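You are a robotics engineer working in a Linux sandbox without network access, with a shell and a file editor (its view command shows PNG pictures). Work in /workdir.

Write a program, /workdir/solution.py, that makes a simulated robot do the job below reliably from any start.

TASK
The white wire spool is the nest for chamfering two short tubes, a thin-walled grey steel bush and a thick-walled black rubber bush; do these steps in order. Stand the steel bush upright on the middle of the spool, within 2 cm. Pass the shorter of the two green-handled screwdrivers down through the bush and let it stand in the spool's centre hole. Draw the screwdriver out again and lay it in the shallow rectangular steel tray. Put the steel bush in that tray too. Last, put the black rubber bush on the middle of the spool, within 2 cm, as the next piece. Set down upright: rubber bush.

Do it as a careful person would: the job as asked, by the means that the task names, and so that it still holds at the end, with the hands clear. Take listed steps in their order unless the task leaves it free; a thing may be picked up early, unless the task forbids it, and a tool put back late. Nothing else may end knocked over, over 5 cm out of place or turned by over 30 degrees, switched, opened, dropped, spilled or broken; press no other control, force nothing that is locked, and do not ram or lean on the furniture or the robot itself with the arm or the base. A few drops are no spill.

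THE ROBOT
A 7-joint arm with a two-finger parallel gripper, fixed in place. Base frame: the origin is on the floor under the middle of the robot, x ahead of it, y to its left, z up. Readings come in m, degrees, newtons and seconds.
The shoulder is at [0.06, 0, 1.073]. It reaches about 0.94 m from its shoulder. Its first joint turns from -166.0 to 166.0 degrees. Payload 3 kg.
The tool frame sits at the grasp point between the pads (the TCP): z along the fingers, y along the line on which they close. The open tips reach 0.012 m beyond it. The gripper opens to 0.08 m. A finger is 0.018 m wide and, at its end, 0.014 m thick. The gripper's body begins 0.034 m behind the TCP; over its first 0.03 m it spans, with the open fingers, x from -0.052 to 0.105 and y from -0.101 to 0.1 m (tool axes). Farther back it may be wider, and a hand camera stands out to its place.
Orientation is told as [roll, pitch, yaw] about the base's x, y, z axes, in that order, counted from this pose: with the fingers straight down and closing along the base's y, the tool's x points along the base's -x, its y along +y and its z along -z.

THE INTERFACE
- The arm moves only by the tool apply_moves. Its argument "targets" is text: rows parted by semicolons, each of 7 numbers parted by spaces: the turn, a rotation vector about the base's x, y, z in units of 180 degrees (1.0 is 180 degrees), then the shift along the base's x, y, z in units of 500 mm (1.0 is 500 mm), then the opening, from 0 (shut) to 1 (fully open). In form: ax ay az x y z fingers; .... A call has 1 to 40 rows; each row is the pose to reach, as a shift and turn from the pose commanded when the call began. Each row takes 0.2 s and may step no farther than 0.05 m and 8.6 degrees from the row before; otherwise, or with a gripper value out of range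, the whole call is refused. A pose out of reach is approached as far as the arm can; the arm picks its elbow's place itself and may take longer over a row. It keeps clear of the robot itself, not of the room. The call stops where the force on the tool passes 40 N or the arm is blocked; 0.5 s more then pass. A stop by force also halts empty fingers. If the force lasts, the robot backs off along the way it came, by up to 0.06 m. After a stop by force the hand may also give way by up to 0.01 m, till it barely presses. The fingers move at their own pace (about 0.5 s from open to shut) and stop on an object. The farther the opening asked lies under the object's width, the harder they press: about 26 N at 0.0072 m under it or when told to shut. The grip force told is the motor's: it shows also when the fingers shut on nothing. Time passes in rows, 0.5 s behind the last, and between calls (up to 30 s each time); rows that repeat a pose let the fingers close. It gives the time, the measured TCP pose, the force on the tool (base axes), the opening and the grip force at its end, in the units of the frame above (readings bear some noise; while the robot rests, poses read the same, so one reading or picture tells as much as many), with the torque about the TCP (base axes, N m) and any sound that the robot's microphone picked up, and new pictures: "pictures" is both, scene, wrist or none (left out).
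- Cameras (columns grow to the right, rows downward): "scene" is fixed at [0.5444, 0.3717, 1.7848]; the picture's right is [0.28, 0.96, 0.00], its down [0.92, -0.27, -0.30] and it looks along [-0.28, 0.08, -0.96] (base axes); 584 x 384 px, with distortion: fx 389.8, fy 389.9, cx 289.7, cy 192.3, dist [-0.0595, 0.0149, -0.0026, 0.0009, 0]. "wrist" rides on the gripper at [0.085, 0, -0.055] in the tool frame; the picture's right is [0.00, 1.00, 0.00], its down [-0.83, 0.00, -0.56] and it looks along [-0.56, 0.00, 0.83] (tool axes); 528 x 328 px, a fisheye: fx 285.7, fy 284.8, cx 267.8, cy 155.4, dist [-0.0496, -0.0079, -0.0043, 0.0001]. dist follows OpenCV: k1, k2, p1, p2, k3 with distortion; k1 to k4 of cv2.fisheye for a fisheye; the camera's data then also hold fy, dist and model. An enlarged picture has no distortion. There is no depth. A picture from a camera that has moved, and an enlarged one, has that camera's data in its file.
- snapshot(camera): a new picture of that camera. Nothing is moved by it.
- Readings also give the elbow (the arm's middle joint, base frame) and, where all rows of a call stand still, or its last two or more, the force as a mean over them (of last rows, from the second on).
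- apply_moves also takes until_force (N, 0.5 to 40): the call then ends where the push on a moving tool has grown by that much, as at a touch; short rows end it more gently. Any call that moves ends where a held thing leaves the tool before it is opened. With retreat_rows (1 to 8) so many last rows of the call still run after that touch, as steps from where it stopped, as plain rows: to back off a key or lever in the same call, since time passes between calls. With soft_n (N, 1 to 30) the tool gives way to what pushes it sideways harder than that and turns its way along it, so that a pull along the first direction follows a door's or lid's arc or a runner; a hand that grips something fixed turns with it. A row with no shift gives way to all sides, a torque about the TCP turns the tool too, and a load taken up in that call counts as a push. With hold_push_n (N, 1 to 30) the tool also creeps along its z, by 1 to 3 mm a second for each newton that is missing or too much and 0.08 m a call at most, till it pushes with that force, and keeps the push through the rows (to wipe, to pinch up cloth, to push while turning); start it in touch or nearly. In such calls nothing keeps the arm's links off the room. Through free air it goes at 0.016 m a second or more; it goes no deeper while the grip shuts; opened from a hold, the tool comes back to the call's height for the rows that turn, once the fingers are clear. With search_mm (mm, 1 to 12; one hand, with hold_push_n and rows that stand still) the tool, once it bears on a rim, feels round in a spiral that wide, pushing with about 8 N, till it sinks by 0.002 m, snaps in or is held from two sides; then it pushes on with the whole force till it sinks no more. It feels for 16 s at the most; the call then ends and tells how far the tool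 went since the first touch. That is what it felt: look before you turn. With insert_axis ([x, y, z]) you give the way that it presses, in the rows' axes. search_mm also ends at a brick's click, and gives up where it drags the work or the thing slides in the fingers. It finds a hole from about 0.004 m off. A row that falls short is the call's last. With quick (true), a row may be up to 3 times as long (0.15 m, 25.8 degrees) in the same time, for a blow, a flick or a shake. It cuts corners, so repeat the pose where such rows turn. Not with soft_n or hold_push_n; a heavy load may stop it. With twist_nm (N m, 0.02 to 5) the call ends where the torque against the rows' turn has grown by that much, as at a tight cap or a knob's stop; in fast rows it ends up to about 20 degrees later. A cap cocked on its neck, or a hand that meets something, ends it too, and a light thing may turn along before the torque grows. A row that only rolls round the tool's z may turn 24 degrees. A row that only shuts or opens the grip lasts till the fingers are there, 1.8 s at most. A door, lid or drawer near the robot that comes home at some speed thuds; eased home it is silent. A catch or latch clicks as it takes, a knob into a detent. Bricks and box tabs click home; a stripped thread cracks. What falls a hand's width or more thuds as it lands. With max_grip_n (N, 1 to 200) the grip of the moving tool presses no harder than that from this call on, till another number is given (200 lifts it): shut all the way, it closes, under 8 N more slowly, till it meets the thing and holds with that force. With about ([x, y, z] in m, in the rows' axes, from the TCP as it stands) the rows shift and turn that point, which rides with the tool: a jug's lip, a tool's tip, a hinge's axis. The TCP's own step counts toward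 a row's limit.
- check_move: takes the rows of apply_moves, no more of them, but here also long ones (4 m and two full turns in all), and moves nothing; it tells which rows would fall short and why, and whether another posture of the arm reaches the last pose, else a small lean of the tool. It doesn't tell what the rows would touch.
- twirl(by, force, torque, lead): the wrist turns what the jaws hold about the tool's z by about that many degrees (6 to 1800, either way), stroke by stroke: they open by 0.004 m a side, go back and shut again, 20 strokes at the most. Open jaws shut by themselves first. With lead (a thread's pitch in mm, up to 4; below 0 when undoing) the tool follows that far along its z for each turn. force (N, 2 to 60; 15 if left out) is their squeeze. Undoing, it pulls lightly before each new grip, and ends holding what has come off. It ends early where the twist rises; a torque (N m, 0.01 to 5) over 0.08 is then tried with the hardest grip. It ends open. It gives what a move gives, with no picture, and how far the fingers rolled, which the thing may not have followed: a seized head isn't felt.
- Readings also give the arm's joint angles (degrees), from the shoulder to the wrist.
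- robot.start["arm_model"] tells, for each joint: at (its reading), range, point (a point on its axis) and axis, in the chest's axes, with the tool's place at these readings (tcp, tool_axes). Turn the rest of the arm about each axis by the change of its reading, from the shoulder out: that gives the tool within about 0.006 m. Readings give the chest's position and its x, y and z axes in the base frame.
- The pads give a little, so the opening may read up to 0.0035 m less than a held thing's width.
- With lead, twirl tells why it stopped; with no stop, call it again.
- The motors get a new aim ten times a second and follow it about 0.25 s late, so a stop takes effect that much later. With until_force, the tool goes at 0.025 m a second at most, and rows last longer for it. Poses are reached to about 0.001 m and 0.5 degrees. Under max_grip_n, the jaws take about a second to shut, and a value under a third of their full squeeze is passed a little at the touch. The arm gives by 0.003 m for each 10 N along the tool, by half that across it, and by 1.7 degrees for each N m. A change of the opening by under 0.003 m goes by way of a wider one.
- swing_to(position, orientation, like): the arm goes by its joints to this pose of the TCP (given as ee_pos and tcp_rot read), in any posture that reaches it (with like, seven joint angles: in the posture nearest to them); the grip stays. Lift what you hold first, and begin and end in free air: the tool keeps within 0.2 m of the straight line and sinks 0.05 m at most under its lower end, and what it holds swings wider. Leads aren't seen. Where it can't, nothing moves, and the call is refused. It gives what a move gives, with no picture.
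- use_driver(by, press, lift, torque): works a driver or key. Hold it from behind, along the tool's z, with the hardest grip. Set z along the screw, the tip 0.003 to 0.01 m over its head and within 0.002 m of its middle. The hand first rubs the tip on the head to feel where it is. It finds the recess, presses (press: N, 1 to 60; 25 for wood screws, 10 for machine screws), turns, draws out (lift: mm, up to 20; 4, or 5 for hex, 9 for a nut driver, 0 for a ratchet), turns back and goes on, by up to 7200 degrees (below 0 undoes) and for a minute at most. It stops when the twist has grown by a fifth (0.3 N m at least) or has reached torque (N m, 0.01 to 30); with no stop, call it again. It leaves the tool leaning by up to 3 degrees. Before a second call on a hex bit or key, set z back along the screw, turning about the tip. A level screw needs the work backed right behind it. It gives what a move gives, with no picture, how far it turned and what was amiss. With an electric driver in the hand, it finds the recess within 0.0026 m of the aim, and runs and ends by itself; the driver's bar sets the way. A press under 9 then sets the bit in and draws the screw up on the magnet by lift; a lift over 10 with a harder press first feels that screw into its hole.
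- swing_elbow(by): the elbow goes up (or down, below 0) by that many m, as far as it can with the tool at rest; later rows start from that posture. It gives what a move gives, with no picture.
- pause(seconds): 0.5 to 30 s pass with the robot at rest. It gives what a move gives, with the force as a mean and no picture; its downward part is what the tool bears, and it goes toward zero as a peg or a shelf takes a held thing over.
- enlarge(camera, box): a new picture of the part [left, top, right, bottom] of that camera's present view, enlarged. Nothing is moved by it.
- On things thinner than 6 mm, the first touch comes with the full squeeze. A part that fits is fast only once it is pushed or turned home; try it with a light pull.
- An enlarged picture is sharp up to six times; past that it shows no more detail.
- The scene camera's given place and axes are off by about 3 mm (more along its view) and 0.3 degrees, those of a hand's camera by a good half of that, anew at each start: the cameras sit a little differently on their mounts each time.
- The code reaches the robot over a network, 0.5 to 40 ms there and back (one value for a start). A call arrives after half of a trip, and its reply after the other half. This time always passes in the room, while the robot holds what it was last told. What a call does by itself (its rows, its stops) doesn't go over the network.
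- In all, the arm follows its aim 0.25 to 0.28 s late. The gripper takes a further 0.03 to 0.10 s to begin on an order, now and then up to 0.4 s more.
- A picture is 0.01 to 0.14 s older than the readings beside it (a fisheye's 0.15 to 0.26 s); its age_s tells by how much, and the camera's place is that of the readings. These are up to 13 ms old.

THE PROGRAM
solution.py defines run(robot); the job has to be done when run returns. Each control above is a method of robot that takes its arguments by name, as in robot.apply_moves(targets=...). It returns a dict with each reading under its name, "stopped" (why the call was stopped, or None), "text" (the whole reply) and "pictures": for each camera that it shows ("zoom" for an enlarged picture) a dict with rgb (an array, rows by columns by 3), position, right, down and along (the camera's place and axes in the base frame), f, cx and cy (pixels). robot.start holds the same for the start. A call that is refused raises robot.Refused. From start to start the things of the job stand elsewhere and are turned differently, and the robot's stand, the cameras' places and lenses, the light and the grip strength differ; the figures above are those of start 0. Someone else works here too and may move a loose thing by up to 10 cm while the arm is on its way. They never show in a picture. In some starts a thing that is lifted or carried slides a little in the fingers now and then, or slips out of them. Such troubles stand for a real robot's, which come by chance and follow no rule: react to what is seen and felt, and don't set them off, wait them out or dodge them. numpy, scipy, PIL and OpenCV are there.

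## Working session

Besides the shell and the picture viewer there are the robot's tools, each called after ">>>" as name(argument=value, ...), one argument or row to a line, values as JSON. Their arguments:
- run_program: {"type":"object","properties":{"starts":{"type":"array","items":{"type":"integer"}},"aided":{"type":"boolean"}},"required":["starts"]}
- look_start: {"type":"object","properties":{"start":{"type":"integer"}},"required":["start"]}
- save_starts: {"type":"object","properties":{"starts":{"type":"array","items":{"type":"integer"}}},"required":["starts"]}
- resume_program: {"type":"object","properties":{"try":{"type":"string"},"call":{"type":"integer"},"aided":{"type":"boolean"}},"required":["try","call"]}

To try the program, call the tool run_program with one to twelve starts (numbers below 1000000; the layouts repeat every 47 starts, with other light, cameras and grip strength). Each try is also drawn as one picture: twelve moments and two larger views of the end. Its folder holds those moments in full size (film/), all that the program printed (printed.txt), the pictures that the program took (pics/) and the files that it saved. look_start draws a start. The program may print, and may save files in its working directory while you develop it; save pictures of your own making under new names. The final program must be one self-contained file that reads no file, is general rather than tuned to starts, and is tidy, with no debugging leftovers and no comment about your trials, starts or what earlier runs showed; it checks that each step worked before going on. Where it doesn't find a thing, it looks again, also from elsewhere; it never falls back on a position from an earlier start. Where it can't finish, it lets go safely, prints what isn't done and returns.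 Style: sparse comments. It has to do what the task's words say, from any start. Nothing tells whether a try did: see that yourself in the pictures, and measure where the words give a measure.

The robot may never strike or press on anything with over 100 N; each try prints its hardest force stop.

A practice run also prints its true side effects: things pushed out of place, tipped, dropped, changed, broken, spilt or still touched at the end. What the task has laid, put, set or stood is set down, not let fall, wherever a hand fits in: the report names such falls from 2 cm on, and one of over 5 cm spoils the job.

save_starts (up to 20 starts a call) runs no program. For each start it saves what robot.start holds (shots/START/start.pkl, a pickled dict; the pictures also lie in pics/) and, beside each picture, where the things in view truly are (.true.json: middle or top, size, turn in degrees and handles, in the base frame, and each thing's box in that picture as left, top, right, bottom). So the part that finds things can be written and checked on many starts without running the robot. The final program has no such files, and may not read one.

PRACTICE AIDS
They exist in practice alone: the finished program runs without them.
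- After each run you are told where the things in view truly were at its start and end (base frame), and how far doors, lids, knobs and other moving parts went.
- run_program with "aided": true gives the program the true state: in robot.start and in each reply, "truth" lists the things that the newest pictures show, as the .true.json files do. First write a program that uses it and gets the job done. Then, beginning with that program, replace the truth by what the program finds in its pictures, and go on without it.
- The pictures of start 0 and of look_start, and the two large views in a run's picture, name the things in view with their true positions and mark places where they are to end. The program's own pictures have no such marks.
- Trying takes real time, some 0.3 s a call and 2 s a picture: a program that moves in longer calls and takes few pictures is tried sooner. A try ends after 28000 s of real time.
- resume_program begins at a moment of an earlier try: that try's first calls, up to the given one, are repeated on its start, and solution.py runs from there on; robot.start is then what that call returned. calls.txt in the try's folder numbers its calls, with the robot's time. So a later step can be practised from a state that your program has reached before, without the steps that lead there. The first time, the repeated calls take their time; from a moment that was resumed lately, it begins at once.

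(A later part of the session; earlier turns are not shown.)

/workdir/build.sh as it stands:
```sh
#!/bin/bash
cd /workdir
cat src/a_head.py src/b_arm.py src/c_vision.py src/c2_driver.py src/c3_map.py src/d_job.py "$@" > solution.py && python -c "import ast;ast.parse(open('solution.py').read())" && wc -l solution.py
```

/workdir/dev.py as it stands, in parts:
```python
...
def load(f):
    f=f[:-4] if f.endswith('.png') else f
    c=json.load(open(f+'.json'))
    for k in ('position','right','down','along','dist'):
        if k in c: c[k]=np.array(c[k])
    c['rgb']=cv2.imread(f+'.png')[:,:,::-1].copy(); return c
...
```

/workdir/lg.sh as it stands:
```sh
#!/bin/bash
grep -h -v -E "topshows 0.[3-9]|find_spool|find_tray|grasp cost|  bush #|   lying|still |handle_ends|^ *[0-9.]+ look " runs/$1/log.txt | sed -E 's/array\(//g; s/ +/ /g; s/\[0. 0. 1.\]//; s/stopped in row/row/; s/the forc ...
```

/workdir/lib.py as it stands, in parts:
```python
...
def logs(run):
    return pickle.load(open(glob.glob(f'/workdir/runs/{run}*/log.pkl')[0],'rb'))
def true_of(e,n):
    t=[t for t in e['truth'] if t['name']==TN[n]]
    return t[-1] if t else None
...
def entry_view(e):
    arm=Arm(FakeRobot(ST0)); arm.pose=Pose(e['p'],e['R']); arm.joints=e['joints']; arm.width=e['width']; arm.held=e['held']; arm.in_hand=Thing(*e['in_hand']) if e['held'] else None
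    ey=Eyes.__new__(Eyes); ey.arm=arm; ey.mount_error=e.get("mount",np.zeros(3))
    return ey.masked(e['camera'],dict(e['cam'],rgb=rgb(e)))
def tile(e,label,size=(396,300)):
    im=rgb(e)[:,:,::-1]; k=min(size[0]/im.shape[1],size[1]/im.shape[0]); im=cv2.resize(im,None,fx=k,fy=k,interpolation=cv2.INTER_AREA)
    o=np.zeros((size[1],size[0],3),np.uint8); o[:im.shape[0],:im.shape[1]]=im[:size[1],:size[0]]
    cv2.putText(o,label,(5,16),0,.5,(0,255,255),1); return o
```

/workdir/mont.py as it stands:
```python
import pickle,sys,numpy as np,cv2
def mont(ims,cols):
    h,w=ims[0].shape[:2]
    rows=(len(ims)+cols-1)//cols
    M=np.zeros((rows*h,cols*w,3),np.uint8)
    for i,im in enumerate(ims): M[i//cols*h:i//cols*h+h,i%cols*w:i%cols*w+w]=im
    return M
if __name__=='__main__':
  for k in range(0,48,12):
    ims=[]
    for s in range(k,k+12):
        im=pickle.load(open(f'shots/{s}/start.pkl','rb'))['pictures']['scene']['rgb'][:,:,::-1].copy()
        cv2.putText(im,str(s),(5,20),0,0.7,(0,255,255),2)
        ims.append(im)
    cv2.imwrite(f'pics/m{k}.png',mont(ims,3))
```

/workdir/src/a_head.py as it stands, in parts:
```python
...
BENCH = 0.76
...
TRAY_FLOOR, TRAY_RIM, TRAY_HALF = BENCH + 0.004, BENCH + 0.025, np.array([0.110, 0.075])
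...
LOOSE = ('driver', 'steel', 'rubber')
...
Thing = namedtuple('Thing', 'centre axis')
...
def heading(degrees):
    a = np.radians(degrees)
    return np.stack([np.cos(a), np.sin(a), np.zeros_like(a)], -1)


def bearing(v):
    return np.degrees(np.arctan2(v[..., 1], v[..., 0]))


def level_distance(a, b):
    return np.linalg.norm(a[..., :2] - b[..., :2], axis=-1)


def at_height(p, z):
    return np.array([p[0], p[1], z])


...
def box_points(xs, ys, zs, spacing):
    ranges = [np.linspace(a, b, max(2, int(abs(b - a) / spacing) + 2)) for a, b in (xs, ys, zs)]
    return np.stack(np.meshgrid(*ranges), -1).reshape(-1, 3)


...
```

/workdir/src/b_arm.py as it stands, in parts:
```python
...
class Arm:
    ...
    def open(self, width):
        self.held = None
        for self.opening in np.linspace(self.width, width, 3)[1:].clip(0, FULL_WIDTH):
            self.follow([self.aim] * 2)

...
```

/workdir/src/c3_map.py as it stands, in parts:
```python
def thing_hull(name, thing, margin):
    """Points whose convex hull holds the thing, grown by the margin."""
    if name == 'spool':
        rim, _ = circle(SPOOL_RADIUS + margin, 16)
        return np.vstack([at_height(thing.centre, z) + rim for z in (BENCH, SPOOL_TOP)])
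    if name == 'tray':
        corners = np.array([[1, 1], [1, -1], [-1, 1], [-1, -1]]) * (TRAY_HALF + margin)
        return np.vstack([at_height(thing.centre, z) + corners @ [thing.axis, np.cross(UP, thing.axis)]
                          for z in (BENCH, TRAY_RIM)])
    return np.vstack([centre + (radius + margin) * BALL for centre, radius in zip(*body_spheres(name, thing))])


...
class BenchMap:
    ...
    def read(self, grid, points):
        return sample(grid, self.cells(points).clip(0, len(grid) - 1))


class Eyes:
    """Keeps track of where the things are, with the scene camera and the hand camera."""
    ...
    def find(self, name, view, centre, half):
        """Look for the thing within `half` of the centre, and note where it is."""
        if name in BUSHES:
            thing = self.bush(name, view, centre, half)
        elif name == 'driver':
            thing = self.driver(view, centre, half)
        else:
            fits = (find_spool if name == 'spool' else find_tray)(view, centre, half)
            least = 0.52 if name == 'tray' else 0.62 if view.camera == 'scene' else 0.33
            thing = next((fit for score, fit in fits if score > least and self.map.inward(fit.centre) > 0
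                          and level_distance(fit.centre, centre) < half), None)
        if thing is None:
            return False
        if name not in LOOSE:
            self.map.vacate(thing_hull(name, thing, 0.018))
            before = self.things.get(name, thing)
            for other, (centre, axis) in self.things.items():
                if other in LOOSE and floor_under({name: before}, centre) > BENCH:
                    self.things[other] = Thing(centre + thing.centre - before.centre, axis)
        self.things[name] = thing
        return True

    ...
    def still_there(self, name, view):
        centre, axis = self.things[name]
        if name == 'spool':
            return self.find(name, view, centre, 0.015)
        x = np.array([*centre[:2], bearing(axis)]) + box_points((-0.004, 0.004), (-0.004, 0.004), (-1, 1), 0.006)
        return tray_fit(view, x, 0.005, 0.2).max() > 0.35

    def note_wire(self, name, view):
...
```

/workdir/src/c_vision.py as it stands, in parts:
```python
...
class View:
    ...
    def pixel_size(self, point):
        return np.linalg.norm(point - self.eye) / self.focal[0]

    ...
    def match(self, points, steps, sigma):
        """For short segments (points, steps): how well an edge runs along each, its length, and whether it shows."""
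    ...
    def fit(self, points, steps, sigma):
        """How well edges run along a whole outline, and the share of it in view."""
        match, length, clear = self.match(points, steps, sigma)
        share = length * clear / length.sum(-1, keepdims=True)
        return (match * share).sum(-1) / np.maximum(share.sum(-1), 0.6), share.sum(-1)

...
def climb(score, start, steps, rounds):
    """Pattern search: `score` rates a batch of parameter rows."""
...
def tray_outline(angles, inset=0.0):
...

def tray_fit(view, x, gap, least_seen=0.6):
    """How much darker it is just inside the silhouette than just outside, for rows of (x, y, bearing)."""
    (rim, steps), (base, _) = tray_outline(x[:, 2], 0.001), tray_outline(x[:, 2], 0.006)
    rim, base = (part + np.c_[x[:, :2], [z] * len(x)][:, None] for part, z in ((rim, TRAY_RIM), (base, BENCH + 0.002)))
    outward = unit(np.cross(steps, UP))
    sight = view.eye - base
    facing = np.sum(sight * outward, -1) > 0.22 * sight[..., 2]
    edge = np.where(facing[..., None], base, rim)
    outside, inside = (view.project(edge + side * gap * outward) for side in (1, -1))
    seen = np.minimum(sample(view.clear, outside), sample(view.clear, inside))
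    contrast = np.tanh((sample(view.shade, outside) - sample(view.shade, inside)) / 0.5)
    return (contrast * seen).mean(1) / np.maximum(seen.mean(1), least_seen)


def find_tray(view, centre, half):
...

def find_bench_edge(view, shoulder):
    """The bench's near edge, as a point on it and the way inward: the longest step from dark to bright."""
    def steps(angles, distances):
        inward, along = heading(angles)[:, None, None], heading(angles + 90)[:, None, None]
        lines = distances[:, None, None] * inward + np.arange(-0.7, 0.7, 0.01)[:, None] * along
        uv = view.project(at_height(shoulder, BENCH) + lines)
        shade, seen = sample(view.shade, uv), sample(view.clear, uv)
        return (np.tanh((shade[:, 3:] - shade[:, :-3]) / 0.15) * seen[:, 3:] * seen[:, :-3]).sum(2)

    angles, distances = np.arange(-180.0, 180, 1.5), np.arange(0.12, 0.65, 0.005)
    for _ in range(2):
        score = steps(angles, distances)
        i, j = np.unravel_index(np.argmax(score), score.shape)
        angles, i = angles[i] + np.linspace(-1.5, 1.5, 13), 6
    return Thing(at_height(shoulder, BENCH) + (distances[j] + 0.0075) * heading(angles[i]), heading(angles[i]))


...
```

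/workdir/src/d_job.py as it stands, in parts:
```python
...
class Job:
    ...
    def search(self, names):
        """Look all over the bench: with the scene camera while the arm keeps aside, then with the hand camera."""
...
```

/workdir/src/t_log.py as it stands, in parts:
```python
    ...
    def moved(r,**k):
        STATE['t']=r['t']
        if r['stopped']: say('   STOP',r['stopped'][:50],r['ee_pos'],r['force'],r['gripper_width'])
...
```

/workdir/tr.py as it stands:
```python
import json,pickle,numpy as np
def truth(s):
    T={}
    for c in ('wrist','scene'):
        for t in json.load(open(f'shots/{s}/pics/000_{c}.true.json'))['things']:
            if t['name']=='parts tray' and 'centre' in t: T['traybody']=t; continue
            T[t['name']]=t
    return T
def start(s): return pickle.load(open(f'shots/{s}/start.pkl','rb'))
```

>>> run_program(
  starts=[355],
  aided=true,
)

```text
start 355: the program ran to its end; ended at 329 s after 221 calls; force stops 0; side effects: none; picture: runs/035_start355/film.png
truly, at the start (base frame, m): steel bush middle [0.205, 0.583, 0.77], turned 134.0 degrees; winding wire spool middle [0.293, 0.453, 0.787], turned -34.0 degrees; short screwdriver middle [0.09, 0.716, 0.77], turned -30.0 degrees; parts tray top [0.482, 0.647, 0.764], turned -4.0 degrees; hard rubber bush middle [0.637, 0.333, 0.773], turned -82.0 degrees; winding wire middle [0.188, 0.445, 0.76]
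truly, at the end (base frame, m): steel bush middle [0.512, 0.598, 0.774], turned 114.0 degrees; winding wire spool middle [0.293, 0.453, 0.787], turned -34.0 degrees; short screwdriver middle [0.512, 0.674, 0.774], turned 22.0 degrees; parts tray top [0.482, 0.647, 0.764], turned -4.0 degrees; hard rubber bush middle [0.292, 0.454, 0.828], turned -56.0 degrees; parts tray middle [0.482, 0.647, 0.772], turned -4.0 degrees; plastic tub middle [0.714, 0.488, 0.803], turned 135.0 degrees; slot insulating paper middle [0.68, 0.734, 0.76], its own corners [[0.723, 0.756, 0.76], [0.65, 0.771, 0.76], [0.637, 0.712, 0.76], [0.711, 0.697, 0.76]], 100% lying open; leather wallet middle [0.771, 0.683, 0.774], turned 121.0 degrees; winding wire middle [0.188, 0.445, 0.76]; finned motor housing middle [0.655, 0.888, 0.827], turned 135.0 degrees
truly, parts that move: tare key slides from 0 (shut) to 2 (open) mm: -0 at the start, -0 to -0 on the way, -0 at the end; combination pliers handle turns from 0 (shut) to 32 (open) degrees: 0 at the start, 0 to 0 on the way, 0 at the end
```

```bash
cd /workdir && ./lg.sh 035_start355 | cut -c1-140 | head -90
```

```text
 0.0 find spool #-1 True [0.285 0.452 0.815] [-8.4 -0.8] tilt 0 [0.76, 0.815]
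 0.0 find tray #-1 False 
 0.0 find driver #-1 True [0.045 0.735 0.77 ] [ 0.87 -0.5 0. ] [-11.9 -0.7 0. ] tilt 0 [0.76, 0.78]
 0.0 survey ['spool', 'tray', 'steel', 'rubber', 'driver'] missing ['tray'] [('spool', [-8.4, -0.8])), ('steel', [-9.8, -0.4, 0. ])), ('rubb
 0.0 search ['tray'] (7s)
 6.5 find tray #2 False 
 6.5 survey ['tray'] missing ['tray'] []
 14.3 find tray #3 False 
 14.3 survey ['tray'] missing ['tray'] []
 25.2 find tray #4 False 
 29.1 find tray #5 False 
 33.0 find tray #6 False 
 36.9 find tray #7 False 
 40.0 find tray #8 False 
 42.6 find tray #9 False 
 46.6 find tray #10 False 
 49.8 find tray #11 False 
 53.6 find tray #12 True [0.48 0.642 0.785] [-1. 0.08 0. ] [-2.5 -4.7] tilt 0 [0.76, 0.785]
 56.9 find spool #13 True [0.295 0.453 0.815] [ 1.6 -0.1] tilt 0 [0.76, 0.815]
 64.0 find spool #14 True [0.294 0.456 0.815] [0.6 3. ] tilt 0 [0.76, 0.815]
 73.0 find spool #15 True [0.292 0.456 0.815] [-1.1 2.7] tilt 0 [0.76, 0.815]
 73.0 mount [0.293 0.455] [ 0.512 -1.652 -1.399] [[0.295, 0.453]), [0.294, 0.456]), [0.292, 0.456])]
 73.0 pick steel on_spool (98s)
 76.7 find steel #17 True [0.205 0.583 0.77 ]  [-0.2 0.4 0. ] tilt 0 [0.76, 0.78]
 79.1 find steel #18 True [0.205 0.583 0.77 ]  [ 0.4 -0.2 0. ] tilt 0 [0.76, 0.78]
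 85.0 lower False -0.9 mm above end
 86.5 grip 0.0323 [-0.499 -0. 4.401] [-0.002 -0. -1. ]
 88.2 put on_spool spool (119s)
 91.0 inhand steel #19 w 0.0323 [-0.499 -0. 4.401] ang -90.1 toolerr ([ 0.282, -0.51 , -0.004]), 'tilt', 0, [0.864, 0.884])
 91.0 find spool #19 True [0.293 0.455 0.815] [0.4 1.6] tilt 0 [0.76, 0.815]
 98.4 STOP row 10: force [0.2936, 0.4548, 0.8295] [-0.7, -0.5, 0.7] 0.0323
 98.4 lower True 12.1 mm above end
 98.4 let_go (138s)
 106.2 find spool #20 True [0.293 0.455 0.815] [0.2 2.2] tilt 0 [0.76, 0.815]
 106.2 find steel #21 True [0.293 0.455 0.825]  [-0.2 0.7 0. ] tilt 0 [0.815, 0.835]
 106.2 pick driver in_hole (150s)
 113.7 find driver #22 True [0.055 0.735 0.77 ] [ 0.86 -0.51 0. ] [-1.5 -0.3 0. ] tilt 0 [0.76, 0.78]
 116.0 find driver #23 True [0.056 0.735 0.77 ] [ 0.86 -0.51 0. ] [-0.6 -0.1 0. ] tilt 0 [0.76, 0.78]
 120.7 lower False -0.3 mm above end
 122.2 grip 0.0188 [-3.132 -0. 6.153] [0.909 0. 0.418]
 124.0 stand_driver (172s)
 130.8 collar 44.8
 130.8 inhand driver #24 w 0.0188 [-3.132 -0. 6.153] ang 24.7 toolerr ([-0.276, -0.289, -0.36 ]), 'tilt', 90, [0.861, 0.983])
 143.3 STOP row 19: force [0.2999, 0.4533, 0.8597] [0.0, -0.5, 0.7] 0.0188
 143.3 lower True 12.0 mm above end
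 143.3 collar 18.4
 143.3 let_go (201s)
 148.8 standing 0.76 [0.295 0.452 0.86 ] [-0.02 0.049 -0.999]
 148.8 find driver #26 True [0.295 0.452 0.86 ] [-0.02 0.05 -1. ] [-0.7 0.2 0.4] tilt 93 [0.759, 0.883]
 156.3 find tray #27 True [0.485 0.65 0.785] [-1. 0.06 0. ] [3. 3.3] tilt 0 [0.76, 0.785]
 156.3 pick driver in_tray (217s)
 163.2 find spool #28 True [0.294 0.455 0.815] [0.6 1.7] tilt 0 [0.76, 0.815]
 163.2 standing 0.81 [0.296 0.453 0.86 ] [-0.058 0.04 -0.998]
 163.2 find driver #28 True [0.296 0.453 0.86 ] [-0.06 0.04 -1. ] [-1.1 0.5 0.3] tilt 93 [0.759, 0.883]
 170.1 standing 0.84 [0.299 0.451 0.86 ] [-0.062 0.062 -0.996]
 170.1 find driver #29 True [0.299 0.451 0.86 ] [-0.06 0.06 -1. ] [ 1.1 -0.3 0.3] tilt 93 [0.759, 0.883]
 174.9 lower False -0.3 mm above end
 176.4 grip 0.0188 [-4.72 -0. 8.188] [ 0.857 -0. 0.515]
 181.3 collar 44.5
 181.3 inhand driver #30 w 0.0187 [-4.72 -0. 8.188] ang 31.0 toolerr ([ 0.379, 0.392, -0.996]), 'tilt', 93, [0.879, 1.003])
 181.3 put in_tray tray (252s)
 186.9 collar 44.5
 186.9 inhand driver #31 w 0.0187 [-4.72 -0. 8.188] ang 31.0 toolerr ([ 0.78 , 0.87 , -0.696]), 'tilt', 4, [0.81, 0.834])
 192.3 STOP row 10: force [0.4758, 0.6589, 0.7857] [0.4, 0.8, 1.0] 0.0187
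 192.3 lower True 14.3 mm above end
 192.3 let_go (271s)
 201.2 find driver #32 False 
 206.7 leaning 0.91 [0.477 0.66 0.774] [ 0.923 0.385 -0.021]
 206.7 find driver #33 True [0.477 0.66 0.774] [ 0.92 0.39 -0.02] [ 0.4 0.6 -0.8] tilt 0 [0.764, 0.784]
 206.7 pick steel in_tray (287s)
 214.8 find spool #34 True [0.293 0.454 0.815] [0.4 0.7] tilt 0 [0.76, 0.815]
 214.8 find steel #35 True [0.293 0.454 0.825]  [-1. 0.4 0. ] tilt 0 [0.815, 0.835]
 219.6 find steel #36 True [0.293 0.454 0.825]  [-0.6 0.2 0. ] tilt 0 [0.815, 0.835]
 225.5 lower False 0.8 mm above end
 227.0 grip 0.0318 [-1.018 0. 5.7 ] [ 0. 0. -1.]
 228.8 put in_tray tray (318s)
 234.3 inhand steel #37 w 0.0318 [-1.018 0. 5.7 ] ang -90.0 toolerr ([-0.287, 0.215, -0.601]), 'tilt', 0, [0.816, 0.836])
 237.8 find tray #38 True [0.48 0.639 0.785] [-1. 0.07 0. ] [-2.5 -7.9] tilt 0 [0.76, 0.785]
 241.4 inhand steel #39 w 0.0318 [-1.018 0. 5.7 ] ang -90.0 toolerr ([-0.717, -0.255, -0.5 ]), 'tilt', 0, [0.815, 0.835])
 249.8 STOP row 10: force [0.5121, 0.5973, 0.7799] [-0.3, -0.2, 0.0] 0.0318
 249.8 lower True 12.2 mm above end
 249.8 let_go (358s)
 267.2 find steel #41 True [0.512 0.598 0.774]  [0.1 0. 0. ] tilt 0 [0.764, 0.784]
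 267.2 pick rubber on_spool (380s)
 274.5 find rubber #43 True [0.637 0.334 0.773]  [0. 1. 0.] tilt 0 [0.76, 0.786]
 277.1 find rubber #44 True [0.637 0.334 0.773]  [-0.4 0.6 0. ] tilt 0 [0.76, 0.786]
 284.8 lower False 0.3 mm above end
 286.3 grip 0.0268 [-0.277 0. 4.202] [-0.002 0. -1. ]
 288.1 put on_spool spool (410s)
 292.5 inhand rubber #45 w 0.0265 [-0.277 0. 4.202] ang -90.1 toolerr ([-0.223, 0.013, 0.4 ]), 'tilt', 1, [0.866, 0.893])
```

```bash
cd /workdir && printf '\nBenchMap.vacate=lambda s,h:None\nWORST_COST=11.0\n' > src/t_novac.py && ./build.sh src/t_novac.py src/t_log.py
```

```text
1982 solution.py
```

>>> run_program(
  starts=[355],
  aided=true,
)

```text
start 355: the program ran to its end; ended at 539 s after 398 calls; force stops 0; side effects: none; picture: runs/036_start355/film.png
truly, at the start (base frame, m): steel bush middle [0.205, 0.583, 0.77], turned 134.0 degrees; winding wire spool middle [0.293, 0.453, 0.787], turned -34.0 degrees; short screwdriver middle [0.09, 0.716, 0.77], turned -30.0 degrees; parts tray top [0.482, 0.647, 0.764], turned -4.0 degrees; hard rubber bush middle [0.637, 0.333, 0.773], turned -82.0 degrees; winding wire middle [0.188, 0.445, 0.76]
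truly, at the end (base frame, m): steel bush middle [0.441, 0.61, 0.774], turned 170.0 degrees; winding wire spool middle [0.293, 0.453, 0.787], turned -34.0 degrees; short screwdriver middle [0.479, 0.644, 0.774], turned 151.0 degrees; parts tray top [0.482, 0.647, 0.764], turned -4.0 degrees; hard rubber bush middle [0.293, 0.453, 0.828], turned -50.0 degrees; parts tray middle [0.482, 0.647, 0.772], turned -4.0 degrees; slot insulating paper middle [0.68, 0.734, 0.76], its own corners [[0.723, 0.756, 0.76], [0.65, 0.771, 0.76], [0.637, 0.712, 0.76], [0.711, 0.697, 0.76]], 100% lying open; plastic tub middle [0.714, 0.488, 0.803], turned 135.0 degrees; finned motor housing middle [0.655, 0.888, 0.827], turned 135.0 degrees; winding wire middle [0.188, 0.445, 0.76]; thin screwdriver middle [0.456, 0.917, 0.766], turned -98.0 degrees; leather wallet middle [0.771, 0.683, 0.774], turned 121.0 degrees; hexagonal pot middle [0.409, 0.996, 0.78], turned 141.0 degrees
truly, parts that move: tare key slides from 0 (shut) to 2 (open) mm: -0 at the start, -0 to -0 on the way, -0 at the end; combination pliers handle turns from 0 (shut) to 32 (open) degrees: 0 at the start, 0 to 0 on the way, 0 at the end
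```

```bash
cd /workdir && grep -E "^ *[0-9.]+ (pick|put|search|stand|recover|leave)|find tray" runs/036_start355/log.txt | cut -c1-130; cat runs/036_start355/printed.txt
```

```text
   0.0   find tray #-1 False  
   0.0 search ['tray'] (10s)
   7.8   find tray #2 False  
  15.7   find tray #3 False  
  27.4   find tray #4 False  
  31.6   find tray #5 False  
  35.7   find tray #6 False  
  39.9   find tray #7 False  
  43.1   find tray #8 False  
  46.0   find tray #9 False  
  50.2   find tray #10 False  
  53.7   find tray #11 False  
  57.4   find tray #12 True [0.479 0.642 0.785] [-1.    0.08  0.  ] [-3.1 -4.6] tilt 0 [0.76, 0.785]
  77.0 pick steel on_spool (102s)
 103.0 put on_spool spool (148s)
 121.7 pick driver in_hole (181s)
 143.6 stand_driver (215s)
 180.8   find tray #34 True [0.479 0.651 0.785] [-1.    0.06  0.  ] [-3.5  3.8] tilt 0 [0.76, 0.785]
 180.8 pick driver in_tray (285s)
 206.2 put on_bench None (329s)
 233.1 pick driver in_tray (378s)
 258.4 put on_bench None (415s)
 275.8 pick driver in_tray (446s)
 298.9 put on_bench None (489s)
 315.0 pick driver in_tray (522s)
 335.4 put on_bench None (561s)
 350.3 pick driver in_tray (588s)
 371.3 put on_bench None (627s)
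 388.9 search [] (659s)
 405.0   find tray #58 True [0.478 0.644 0.785] [-1.    0.08  0.  ] [-3.7 -2.6] tilt 0 [0.76, 0.785]
 415.7 pick driver in_tray (704s)
 433.3 put in_tray tray (729s)
 453.5 pick steel in_tray (765s)
 472.9 put in_tray tray (793s)
 491.5 pick rubber on_spool (830s)
 508.9 put on_spool spool (859s)
 530.5   find tray #80 True [0.462 0.639 0.785] [-1.    0.08  0.  ] [-19.9  -8.1] tilt 0 [0.76, 0.785]
 534.6 leave (913s)
```

```bash
cd /workdir && cat > t53.py <<'EOF'
from lib import *
import re
rows=[]
for f in sorted(glob.glob('runs/0[1-3]*/log.txt')):
    for l in open(f):
        m=re.search(r'find tray #(\d+) True .*?\] \[.*?\] \[ *(\S+) +(\S+?) *\]',l)
        if m: rows.append((f.split('/')[1],int(m.group(1)),np.hypot(float(m.group(2)),float(m.group(3)))))
        m=re.search(r'find tray #(\d+) False',l)
        if m: rows.append((f.split('/')[1],int(m.group(1)),-1))
data=[]
for run in sorted({r[0] for r in rows}):
    try: L=logs(run+'/..' if 0 else run[:])
    except Exception as ex: print(run,ex); continue
    L=pickle.load(open(f'runs/{run}/log.pkl','rb'))
    for r,i,e in rows:
        if r==run and i<len(L) and L[i]['camera']=='wrist' and true_of(L[i],'tray') is not None: data.append((r,i,e,L[i]))
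pickle.dump(data,open('t53.pkl','wb'))
E=np.array([d[2] for d in data]); print(len(E),'missed',(E<0).sum(),np.quantile(E[E>=0],[.5,.9,.97,1]))
print([(d[0],d[1],round(d[2])) for d in data if d[2]>6 or d[2]<0])
bad=sorted([d for d in data if d[2]>5],key=lambda d:-d[2])[:9]
t=[tile(d[3],f'{d[0]} {d[1]} {d[2]:.0f}',(528,328)) for d in bad]
while len(t)<9:t.append(t[0]*0)
from PIL import Image
Image.fromarray(np.vstack([np.hstack(t[i:i+3]) for i in (0,3,6)])[:,:,::-1]).save('pics/a.png')
EOF
python t53.py
```

```text
244 missed 16 [ 3.963  7.498  9.937 21.485]
[('010_start17', 65, 8), ('010_start31', 84, 6), ('010_start31', 90, 6), ('010_start31', 93, 6), ('010_start31', 114, 6), ('010_start31', 141, 6), ('011_start15', 47, 7), ('011_start15', 49, 9), ('011_start15', 51, 9), ('011_start38', 18, 8), ('011_start38', 23, 6), ('012_start11', 41, 6), ('012_start25', 40, 6), ('012_start38', 18, 6), ('012_start38', 29, 10), ('012_start38', 39, 11), ('012_start45', 49, 9), ('012_start6', 35, 9), ('012_start9', 54, 8), ('016_start36', 16, 11), ('016_start38', 18, 7), ('016_start9', 22, 8), ('016_start9', 40, 9), ('017_start14', 35, 7), ('017_start16', 17, 6), ('017_start16', 35, 8), ('017_start26', 62, 6), ('017_start38', 18, 7), ('017_start38', 29, 10), ('017_start38', 39, 11), ('017_start8', 42, 8), ('018_start29', 42, 7), ('018_start34', 70, 7), ('018_start37', 26, 7), ('018_start37', 46, 8), ('020_start117', 30, 8), ('020_start27', 75, 6), ('021_start285', 63, 7), ('021_start290', 16, 6), ('021_start293', 35, 13), ('028_start34', 137, 7), ('029_start285', 59, 7), ('029_start288', 34, 11), ('029_start297', 40, 8), ('029_start299', 32, 7), ('029_start34', 64, 7), ('035_start355', 4, -1), ('035_start355', 5, -1), ('035_start355', 6, -1), ('035_start355', 7, -1), ('035_start355', 8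, -1), ('035_start355', 9, -1), ('035_start355', 10, -1), ('035_start355', 11, -1), ('035_start355', 38, 8), ('036_start355', 4, -1), ('036_start355', 5, -1), ('036_start355', 6, -1), ('036_start355', 7, -1), ('036_start355', 8, -1), ('036_start355', 9, -1), ('036_start355', 10, -1), ('036_start355', 11, -1), ('036_start355', 80, 21)]
```

View /workdir/pics/a.png

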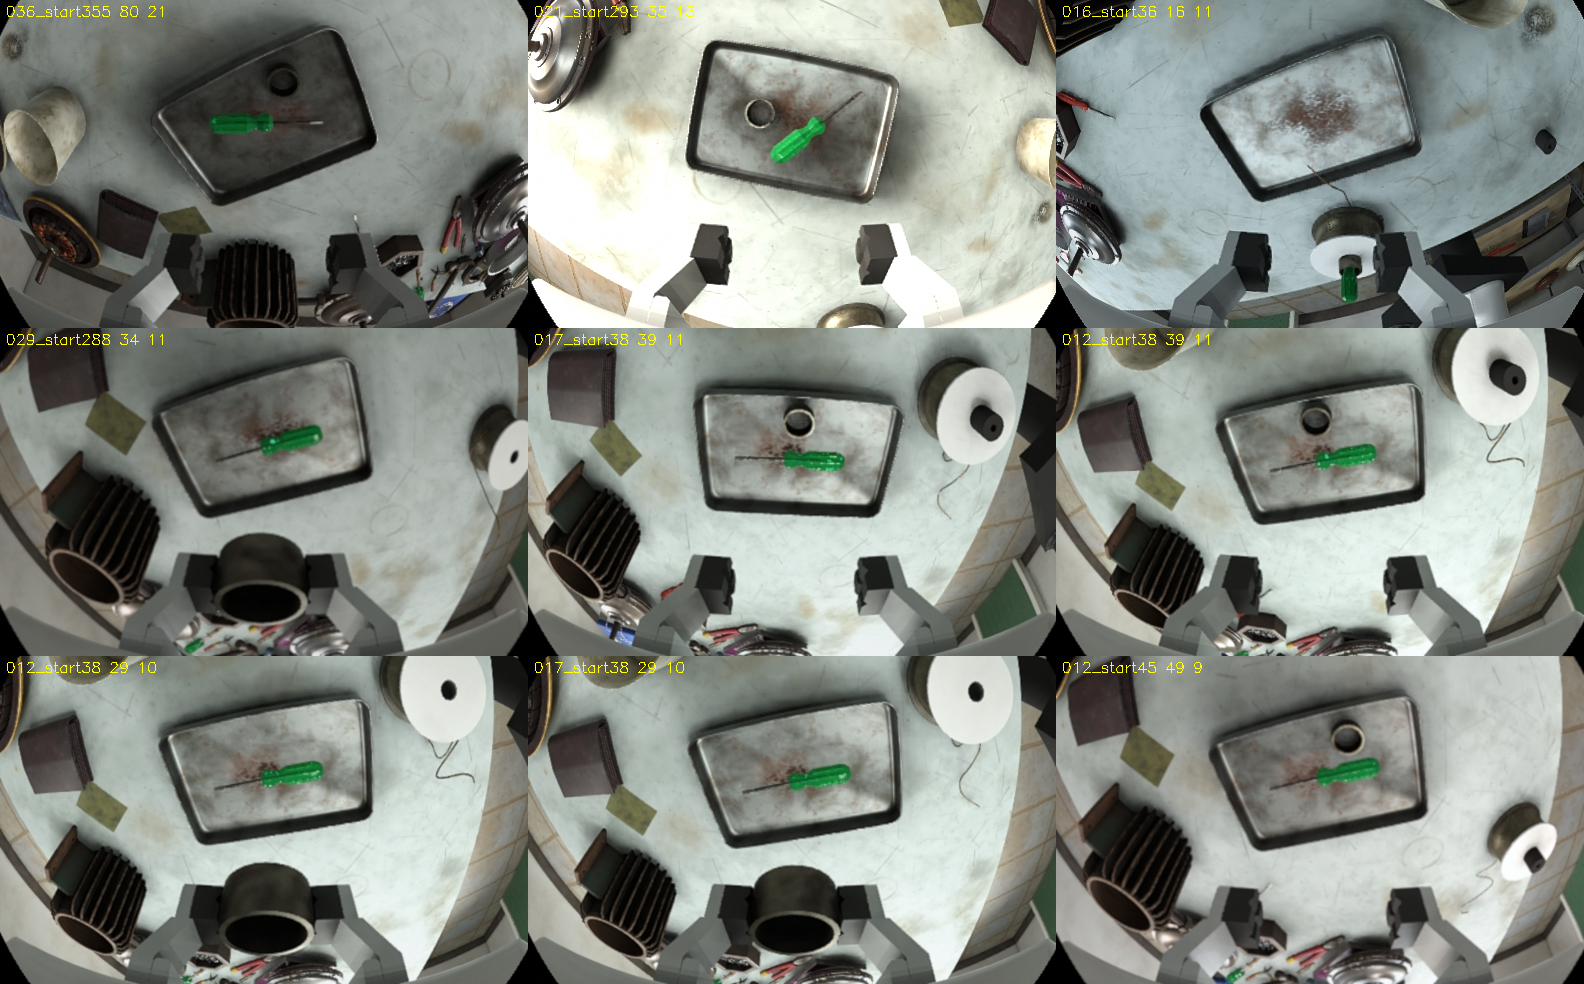

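```bash
cd /workdir && cat > t54.py <<'EOF'
from lib import *
D=pickle.load(open('t53.pkl','rb'))
def tru(e):
    t=[t for t in e['truth'] if t['name']=='parts tray'][-1]
    c=t.get('top',t.get('centre')); return np.array([c[0],c[1],t.get('yaw',t.get('turn'))],float)
print([t for t in D[0][3]['truth'] if t['name']=='parts tray'])
insets=np.arange(-.003,.0121,.001)
acc={z:[] for z in (TRAY_RIM+.002,TRAY_RIM,TRAY_RIM-.002,BENCH+.006,BENCH+.002)}
for r,i,e,en in D[::2]:
    if e<0: continue
    v=entry_view(en); x=tru(en)
    for z in acc:
        row=[]
        for ins in insets:
            p,s=tray_outline(x[2],ins); m,l,c=v.match(p+at_height(x,z),s,.7)
            row.append([np.sum((m*c)[:80])/c[:80].sum(),np.sum((m*c)[80:])/max(1,c[80:].sum())])
        acc[z].append(row)
print(insets*1e3)
for z in acc: print(round(z,3)); print(np.mean(acc[z],0).T.round(2))
EOF
python t54.py
```

```text
[{'name': 'parts tray', 'top': [0.505, 0.723, 0.764], 'size': [0.214, 0.144], 'yaw': -3.0}, {'name': 'parts tray', 'centre': [0.505, 0.723, 0.772], 'size': [0.22, 0.15, 0.025], 'yaw': -3.0, 'tilt': 0, 'foot_top_z': [0.76, 0.785]}]
[-3. -2. -1.  0.  1.  2.  3.  4.  5.  6.  7.  8.  9. 10. 11. 12.]
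0.787
[[0.17 0.16 0.19 0.27 0.34 0.42 0.48 0.47 0.38 0.29 0.26 0.26 0.26 0.29 0.3  0.28]
 [0.12 0.13 0.15 0.2  0.31 0.46 0.56 0.54 0.43 0.31 0.25 0.25 0.27 0.3  0.33 0.36]]
0.785
[[0.18 0.18 0.22 0.33 0.43 0.5  0.49 0.42 0.32 0.25 0.25 0.26 0.29 0.31 0.3  0.29]
 [0.13 0.15 0.2  0.3  0.44 0.55 0.55 0.46 0.33 0.25 0.24 0.26 0.29 0.32 0.36 0.39]]
0.783
[[0.2  0.23 0.29 0.41 0.51 0.51 0.44 0.34 0.27 0.25 0.27 0.29 0.31 0.31 0.3  0.28]
 [0.15 0.19 0.29 0.42 0.53 0.54 0.46 0.35 0.27 0.24 0.25 0.27 0.31 0.36 0.4  0.43]]
0.766
[[0.35 0.36 0.36 0.32 0.27 0.27 0.32 0.4  0.44 0.49 0.52 0.48 0.4  0.31 0.23 0.19]
 [0.34 0.31 0.29 0.28 0.28 0.29 0.33 0.41 0.48 0.51 0.49 0.46 0.42 0.37 0.28 0.2 ]]
0.762
[[0.34 0.32 0.31 0.31 0.33 0.37 0.4  0.44 0.49 0.51 0.5  0.43 0.32 0.25 0.2  0.15]
 [0.3  0.29 0.27 0.27 0.33 0.41 0.45 0.49 0.49 0.48 0.45 0.4  0.33 0.25 0.18 0.14]]
```

```bash
cd /workdir && cat > t55.py <<'EOF'
from lib import *
D=pickle.load(open('t53.pkl','rb'))
def tru(e):
    t=[t for t in e['truth'] if t['name']=='parts tray'][-1]
    c=t.get('top',t.get('centre')); return np.array([c[0],c[1],t.get('yaw',t.get('turn'))],float)
def tray_edges(view,x,sigma,w=.6):
    total=0
    for inset,z,k in ((.002,TRAY_RIM,w),(.0065,TRAY_FLOOR,1-w)):
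        p,s=tray_outline(x[:,2],inset)
        total=total+k*view.fit(p+np.c_[x[:,:2],[z]*len(x)][:,None],s,sigma)[0]
    return total
def refine(v,x,w,reach=.024):
    ps=v.pixel_size(at_height(x,TRAY_RIM))
    g=x+box_points((-reach,reach),(-reach,reach),(0,0),.003)[::2]
    g=np.vstack([g+[0,0,a] for a in (-2,0,2)])
    x=g[np.argmax(tray_edges(v,g,.002/ps,w))]
    return climb(lambda b:tray_edges(v,b,.001/ps,w),x,[.0015,.0015,.8],2)
if __name__=='__main__':
  out=[]
  for r,i,e,en in D[int(sys.argv[1])::2]:
    if e<0: continue
    v=entry_view(en); x=tru(en); c=en['things'].get('tray',(at_height(x,TRAY_RIM),))[0]
    f=find_tray(v,c,.16)[0]; x0=np.array([*f[1].centre[:2],bearing(f[1].axis)])
    t=time.time(); row=[level_distance(x0,x)]
    for w in (1,.7,.5):
        x1=refine(v,x0,w); row.append(level_distance(x1,x))
    out.append((r,i,f[0],*np.array(row)*1e3,tray_edges(v,x1[None],.7,.5)[0],time.time()-t))
  pickle.dump(out,open(f't55_{sys.argv[1]}.pkl','wb'))
EOF
(python t55.py 0 & python t55.py 1; wait); python - <<'EOF'
import pickle,numpy as np
np.set_printoptions(precision=2,suppress=True)
o=sum([pickle.load(open(f'/workdir/t55_{k}.pkl','rb')) for k in (0,1)],[])
A=np.array([r[2:] for r in o]); print(np.quantile(A,[0,.1,.5,.9,.97,1],axis=0))
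for r in sorted(o,key=lambda r:-r[6])[:8]: print(r[:2],np.array(r[2:]))
EOF
```

```text
[[ 0.55  0.46  0.03  0.03  0.12  0.44  0.18]
 [ 0.73  1.48  0.74  0.49  0.51  0.54  0.2 ]
 [ 0.85  3.97  2.33  1.69  1.8   0.63  0.24]
 [ 0.97  7.53 12.3   3.33  3.85  0.7   0.29]
 [ 1.03  9.93 15.25  6.39  6.82  0.72  0.31]
 [ 1.12 21.44 21.48 14.22 11.76  0.77  0.33]]
('021_start285', 63) [ 0.76  7.32  3.39  3.54 11.76  0.51  0.23]
('029_start285', 59) [ 0.73  6.96  2.53  1.4  10.07  0.52  0.21]
('020_start27', 57) [0.82 5.82 3.37 6.94 7.66 0.56 0.21]
('010_start31', 90) [0.86 6.   3.2  7.56 7.56 0.54 0.21]
('010_start31', 96) [0.86 5.8  3.2  3.27 7.35 0.54 0.19]
('010_start31', 87) [0.88 5.78 3.1  3.1  7.34 0.55 0.2 ]
('010_start31', 138) [0.87 5.73 2.82 2.82 6.96 0.55 0.25]
('012_start11', 41) [0.78 6.44 3.79 7.04 6.79 0.51 0.27]
```

```bash
cd /workdir && cat > t56.py <<'EOF'
from t55 import *
out=[]
VAR=[(w,k,gap) for w in (.7,.55) for k,gap in ((0,.003),(.25,.003),(.5,.003),(1,.003),(.5,.005))]
for r,i,e,en in D[int(sys.argv[1])::2]:
    if e<0: continue
    v=entry_view(en); x=tru(en); c=en['things'].get('tray',(at_height(x,TRAY_RIM),))[0]
    f=find_tray(v,c,.16)[0]; x0=np.array([*f[1].centre[:2],bearing(f[1].axis)]); ps=v.pixel_size(f[1].centre)
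    g=x0+box_points((-.024,.024),(-.024,.024),(0,0),.003)[::2]; g=np.vstack([g+[0,0,a] for a in (-2,0,2)])
    rim,foot=tray_edges(v,g,.002/ps,1),tray_edges(v,g,.002/ps,0); con={gap:tray_fit(v,g,gap) for gap in (.003,.005)}
    row=[]
    for w,k,gap in VAR:
        x1=g[np.argmax(w*rim+(1-w)*foot+k*con[gap])]
        x1=climb(lambda b:tray_edges(v,b,.001/ps,w)+k*tray_fit(v,b,gap),x1,[.0015,.0015,.8],2)
        row.append(level_distance(x1,x)*1e3)
    out.append((r,i,*row))
pickle.dump(out,open(f't55_{sys.argv[1]}.pkl','wb'))
EOF
(python t56.py 0 & python t56.py 1; wait); python - <<'EOF'
import pickle,numpy as np
np.set_printoptions(precision=2,suppress=True,linewidth=200)
o=sum([pickle.load(open(f'/workdir/t55_{k}.pkl','rb')) for k in (0,1)],[])
A=np.array([r[2:] for r in o]); print(np.quantile(A,[.5,.9,.97,.99,1],axis=0))
for r in sorted(o,key=lambda r:-r[4])[:8]: print(r[:2],np.array(r[2:]))
EOF
```

```text
[[ 1.69  1.71  1.8   2.28  1.89  1.75  1.78  1.9   2.34  2.02]
 [ 3.33  3.29  4.88  7.62  7.22  3.6   3.89  4.92  7.75  7.38]
 [ 6.39  5.87  9.43 11.06 10.08  6.33  6.69  8.12 10.44 10.45]
 [10.49  7.2  10.43 12.26 10.92  7.24  7.5  10.19 11.59 11.65]
 [14.22 14.12 14.12 14.82 11.95  7.56 10.07 14.1  14.1  11.95]]
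('020_start117', 30) [ 3.03 14.12 14.12 14.12 11.27  3.25  3.25 14.1  14.1  11.27]
('017_start38', 18) [ 1.52  3.53 11.   11.   11.1   1.2   3.39  3.05 11.   11.71]
('016_start38', 18) [ 1.43  2.8  10.55 10.55 10.15  1.08  0.61  2.56 10.55 11.2 ]
('029_start305', 20) [ 2.53  2.53 10.1   6.53 10.1   1.41  0.86 10.1  10.1  10.1 ]
('011_start38', 18) [ 3.24  3.24  9.82  9.02 10.44  3.24  3.24 10.44  4.92 10.44]
('011_start15', 51) [ 2.17  1.27  9.69  9.69  9.69  2.73  8.73  8.73  8.73 11.82]
('012_start38', 18) [ 1.94  2.18  9.63  9.58 10.23  1.69  1.07 10.23 10.12 10.23]
('011_start15', 49) [ 1.49  1.49  9.39  9.39 10.08  3.12  3.12  9.13  9.13 11.5 ]
```

```bash
cd /workdir && python - <<'EOF'
p='src/c_vision.py'; s=open(p).read()
s=s.replace('''def find_bench_edge(view, shoulder):
''','''def trim_tray(view, tray):
    """The tray's pose by the edges of its rim and floor, which shadows and glare do not shift."""
    def score(x, blur):
        total = 0
        for inset, z, weight in ((0.002, TRAY_RIM, 0.58), (0.0065, TRAY_FLOOR, 0.42)):
            points, steps = tray_outline(x[:, 2], inset)
            points = points + np.c_[x[:, :2], [z] * len(x)][:, None]
            total += weight * view.fit(points, steps, blur / view.pixel_size(tray.centre))[0]
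        return total

    ticks = np.linspace(-0.024, 0.024, 17)
    grid = np.stack(np.meshgrid(ticks, ticks, [-2, 0, 2]), -1).reshape(-1, 3) + [*tray.centre[:2], bearing(tray.axis)]
    x = climb(lambda batch: score(batch, 0.001), grid[np.argmax(score(grid, 0.002))], [0.0015, 0.0015, 0.8], 2)
    return Thing(at_height(x, TRAY_RIM), heading(x[2]))


def find_bench_edge(view, shoulder):
''')
open(p,'w').write(s)
p='src/c3_map.py'; s=open(p).read()
s=s.replace('''            return False
        if name not in LOOSE:
''','''            return False
        if name == 'tray' and view.camera == 'wrist':
            thing = trim_tray(view, thing)
        if name not in LOOSE:
''')
open(p,'w').write(s)
EOF
cat > t57.py <<'EOF'
from t55 import *
import re
part=int(sys.argv[1])
E=[]
for r,i,e,en in D[part::2]:
    if e<0: continue
    v=entry_view(en); x=tru(en); c=en['things'].get('tray',(at_height(x,TRAY_RIM),))[0]
    t=trim_tray(v,find_tray(v,c,.16)[0][1]); E.append(level_distance(t.centre,x)*1e3)
print('trim',np.quantile(E,[.5,.9,.97,1]))
S=[]
for f in sorted(glob.glob('runs/0[1-3]*/log.txt'))[part::2]:
    if not glob.glob(f[:-3]+'pkl'): continue
    L=pickle.load(open(f[:-3]+'pkl','rb')); put=False
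    for l in open(f):
        if ' put ' in l: put='in_tray' in l
        m=re.search(r'inhand \w+ #(\d+)',l)
        if m and put and int(m.group(1))<len(L):
            en=L[int(m.group(1))]
            if true_of(en,'tray') is None or 'tray' not in en['things']: continue
            v=entry_view(en); x=tru(en); c,a=en['things']['tray']
            def st(x): return tray_fit(v,x+box_points((-0.004, 0.004), (-0.004, 0.004), (-1, 1), 0.006),.005,.2).max()
            def ed(x): return tray_edges(v,x+box_points((-0.004, 0.004), (-0.004, 0.004), (-1, 1), 0.002),.001/v.pixel_size(c),.58).max()
            offs=[np.r_[d*heading(k)[:2],0] for d in (.02,.05) for k in range(0,360,45)]
            S.append((st(np.array([*c[:2],bearing(a)])),st(x),max(st(x+o) for o in offs),np.mean([st(x+o)>.35 for o in offs])))
S=np.array(S); print(len(S),'pass old',(S[:,0]>.35).mean(),'pass true',(S[:,1]>.35).mean(),'false pass',S[:,3].mean())
EOF
(python t57.py 0 & python t57.py 1; wait)
```

```text
Still running in the background as job /tmp/bash_jobs.1000/8b50261a61d6 (pid 13198).
```

```bash
cat /tmp/bash_jobs.1000/8b50261a61d6/stdout /tmp/bash_jobs.1000/8b50261a61d6/stderr
```

```text
trim [1.861 3.828 6.109 6.927]
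92 pass old 0.9456521739130435 pass true 0.9565217391304348 false pass 0.34375
trim [1.765 3.511 5.821 7.223]
101 pass old 0.8910891089108911 pass true 0.8811881188118812 false pass 0.34344059405940597
```

```bash
cd /workdir && cat > t58.py <<'EOF'
from t55 import *
import re
part=int(sys.argv[1])
S=[]; moved=[]
for f in sorted(glob.glob('runs/0[1-3]*/log.txt'))[part::2]:
    if not glob.glob(f[:-3]+'pkl'): continue
    L=pickle.load(open(f[:-3]+'pkl','rb')); put=False
    xs=np.array([tru(e) for e in L if true_of(e,'tray') is not None])
    if len(xs) and np.ptp(xs[:,:2],axis=0).max()>.008: moved.append((f,np.ptp(xs,axis=0)))
    for l in open(f):
        if ' put ' in l: put='in_tray' in l
        m=re.search(r'inhand \w+ #(\d+)',l)
        if m and put and int(m.group(1))<len(L):
            en=L[int(m.group(1))]
            if true_of(en,'tray') is None or 'tray' not in en['things']: continue
            S.append((f,int(m.group(1)),en))
print(moved)
pickle.dump(S,open(f't58_{part}.pkl','wb'))
EOF
(python t58.py 0 & python t58.py 1; wait)
cat > t59.py <<'EOF'
from t55 import *
S=sum([pickle.load(open(f't58_{k}.pkl','rb')) for k in (0,1)],[])
rng=np.random.default_rng(0)
box=box_points((-0.004, 0.004), (-0.004, 0.004), (-1, 1), 0.006)
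box=np.stack(np.meshgrid(*[np.linspace(-.004,.004,5)]*2,[-1,0,1]),-1).reshape(-1,3)
def sides(v,x):
    """per side: match and seen share"""
    M=0;C=0
    for inset,z,k in ((.002,TRAY_RIM,.58),(.0065,TRAY_FLOOR,.42)):
        p,s=tray_outline(x[:,2],inset)
        m,l,c=v.match(p+np.c_[x[:,:2],[z]*len(x)][:,None],s,1.0)
        M=M+k*m*c; C=C+k*c
    return M,C
R=[]
for f,i,en in S:
    v=entry_view(en); x=tru(en)+np.r_[rng.normal(0,.0012,2),0]
    def ev(x):
        M,C=sides(v,x+box)
        allv=M.sum(1)/np.maximum(C.sum(1),20)
        lo=M[:,:80].sum(1)/np.maximum(C[:,:80].sum(1),12); sh=M[:,80:].sum(1)/np.maximum(C[:,80:].sum(1),10)
        return allv.max(),np.minimum(lo,sh).max(),tray_fit(v,x+box,.005,.2).max(),C[0,:80].mean(),C[0,80:].mean()
    offs=[np.r_[rng.uniform(.02,.1)*heading(rng.uniform(0,360))[:2],0] for _ in range(6)]
    R.append([ev(x)]+[ev(x+o) for o in offs])
R=np.array(R); print(np.quantile(R[:,0,3:],[.05,.25,.5],axis=0))
for k,n in enumerate(('edges','min pair','contrast')):
    for q in (.05,.1,.2,.3):
        th=np.quantile(R[:,0,k],q); print(n,q,'th %.2f'%th,'false pass %.3f'%(R[:,1:,k]>th).mean())
EOF
python t59.py
```

```text
[]
[]
[[0.306 0.013]
 [0.535 0.244]
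 [0.64  0.652]]
edges 0.05 th 0.44 false pass 0.025
edges 0.1 th 0.48 false pass 0.016
edges 0.2 th 0.51 false pass 0.010
edges 0.3 th 0.53 false pass 0.006
min pair 0.05 th 0.20 false pass 0.078
min pair 0.1 th 0.31 false pass 0.010
min pair 0.2 th 0.41 false pass 0.001
min pair 0.3 th 0.45 false pass 0.001
contrast 0.05 th 0.22 false pass 0.287
contrast 0.1 th 0.35 false pass 0.157
contrast 0.2 th 0.55 false pass 0.059
contrast 0.3 th 0.66 false pass 0.032
```

```bash
cd /workdir && python - <<'EOF'
p='src/c_vision.py'; s=open(p).read()
a=s.index('def trim_tray'); b=s.index('def find_bench_edge')
s=s[:a]+'''def tray_edges(view, x, sigma):
    """How well edges run along what shows of the rim and the floor's border, for rows of (x, y, bearing)."""
    total = seen = 0
    for inset, z, weight in ((0.002, TRAY_RIM, 0.58), (0.0065, TRAY_FLOOR, 0.42)):
        points, steps = tray_outline(x[:, 2], inset)
        match, _, clear = view.match(points + np.c_[x[:, :2], [z] * len(x)][:, None], steps, sigma)
        total, seen = total + weight * (match * clear).mean(1), seen + weight * clear.mean(1)
    return total / np.maximum(seen, 0.15)


def poses_around(tray, reach, count, turn):
    ticks = np.linspace(-reach, reach, count)
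    offsets = np.stack(np.meshgrid(ticks, ticks, [-turn, 0, turn]), -1).reshape(-1, 3)
    return offsets + [*tray.centre[:2], bearing(tray.axis)]


def trim_tray(view, tray):
    """The tray's pose by its edges alone, which shadows and glare do not shift."""
    grid = poses_around(tray, 0.024, 17, 2)
    best = grid[np.argmax(tray_edges(view, grid, 0.002 / view.pixel_size(tray.centre)))]
    x = climb(lambda batch: tray_edges(view, batch, 1.0), best, [0.0015, 0.0015, 0.8], 2)
    return Thing(at_height(x, TRAY_RIM), heading(x[2]))


'''+s[b:]
s=s.replace("def tray_fit(view, x, gap, least_seen=0.6):","def tray_fit(view, x, gap):").replace("np.maximum(seen.mean(1), least_seen)","np.maximum(seen.mean(1), 0.6)")
open(p,'w').write(s)
p='src/c3_map.py'; s=open(p).read()
s=s.replace('''        centre, axis = self.things[name]
        if name == 'spool':
            return self.find(name, view, centre, 0.015)
        x = np.array([*centre[:2], bearing(axis)]) + box_points((-0.004, 0.004), (-0.004, 0.004), (-1, 1), 0.006)
        return tray_fit(view, x, 0.005, 0.2).max() > 0.35
''','''        if name == 'spool':
            return self.find(name, view, self.things[name].centre, 0.015)
        return tray_edges(view, poses_around(self.things[name], 0.004, 5, 1), 1.0).max() > 0.45
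''')
open(p,'w').write(s)
EOF
cat > t60.py <<'EOF'
from lib import *
D=pickle.load(open('t53.pkl','rb'))
def tru(e):
    t=[t for t in e['truth'] if t['name']=='parts tray'][-1]
    c=t.get('top',t.get('centre')); return np.array([c[0],c[1],t.get('yaw',t.get('turn'))],float)
part=int(sys.argv[1]); E=[]
for r,i,e,en in D[part::2]:
    if e<0: continue
    v=entry_view(en); x=tru(en); c=en['things'].get('tray',(at_height(x,TRAY_RIM),))[0]
    t=trim_tray(v,find_tray(v,c,.16)[0][1]); E.append((level_distance(t.centre,x)*1e3,abs((bearing(t.axis)-x[2]+90)%180-90)))
print('trim',np.quantile(E,[.5,.9,.97,1],axis=0).T)
rng=np.random.default_rng(0); R=[]
for f,i,en in pickle.load(open(f't58_{part}.pkl','rb')):
    v=entry_view(en); x=tru(en)+np.r_[rng.normal(0,.0015,2),0]
    ey=Eyes.__new__(Eyes)
    def ev(x): ey.things={'tray':Thing(at_height(x,TRAY_RIM),heading(x[2]))}; return ey.still_there('tray',v)
    R.append([ev(x)]+[ev(x+np.r_[rng.uniform(.02,.1)*heading(rng.uniform(0,360))[:2],0]) for _ in range(6)])
R=np.array(R); print('pass',R[:,0].mean(),'false',R[:,1:].mean())
EOF
(python t60.py 0 & python t60.py 1; wait)
```

```text
trim [[1.756 3.334 6.089 6.927]
 [0.306 0.596 0.798 0.925]]
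pass 0.9456521739130435 false 0.02355072463768116
trim [[1.658 3.307 5.31  7.223]
 [0.213 0.562 0.765 1.15 ]]
pass 0.9702970297029703 false 0.018151815181518153
```

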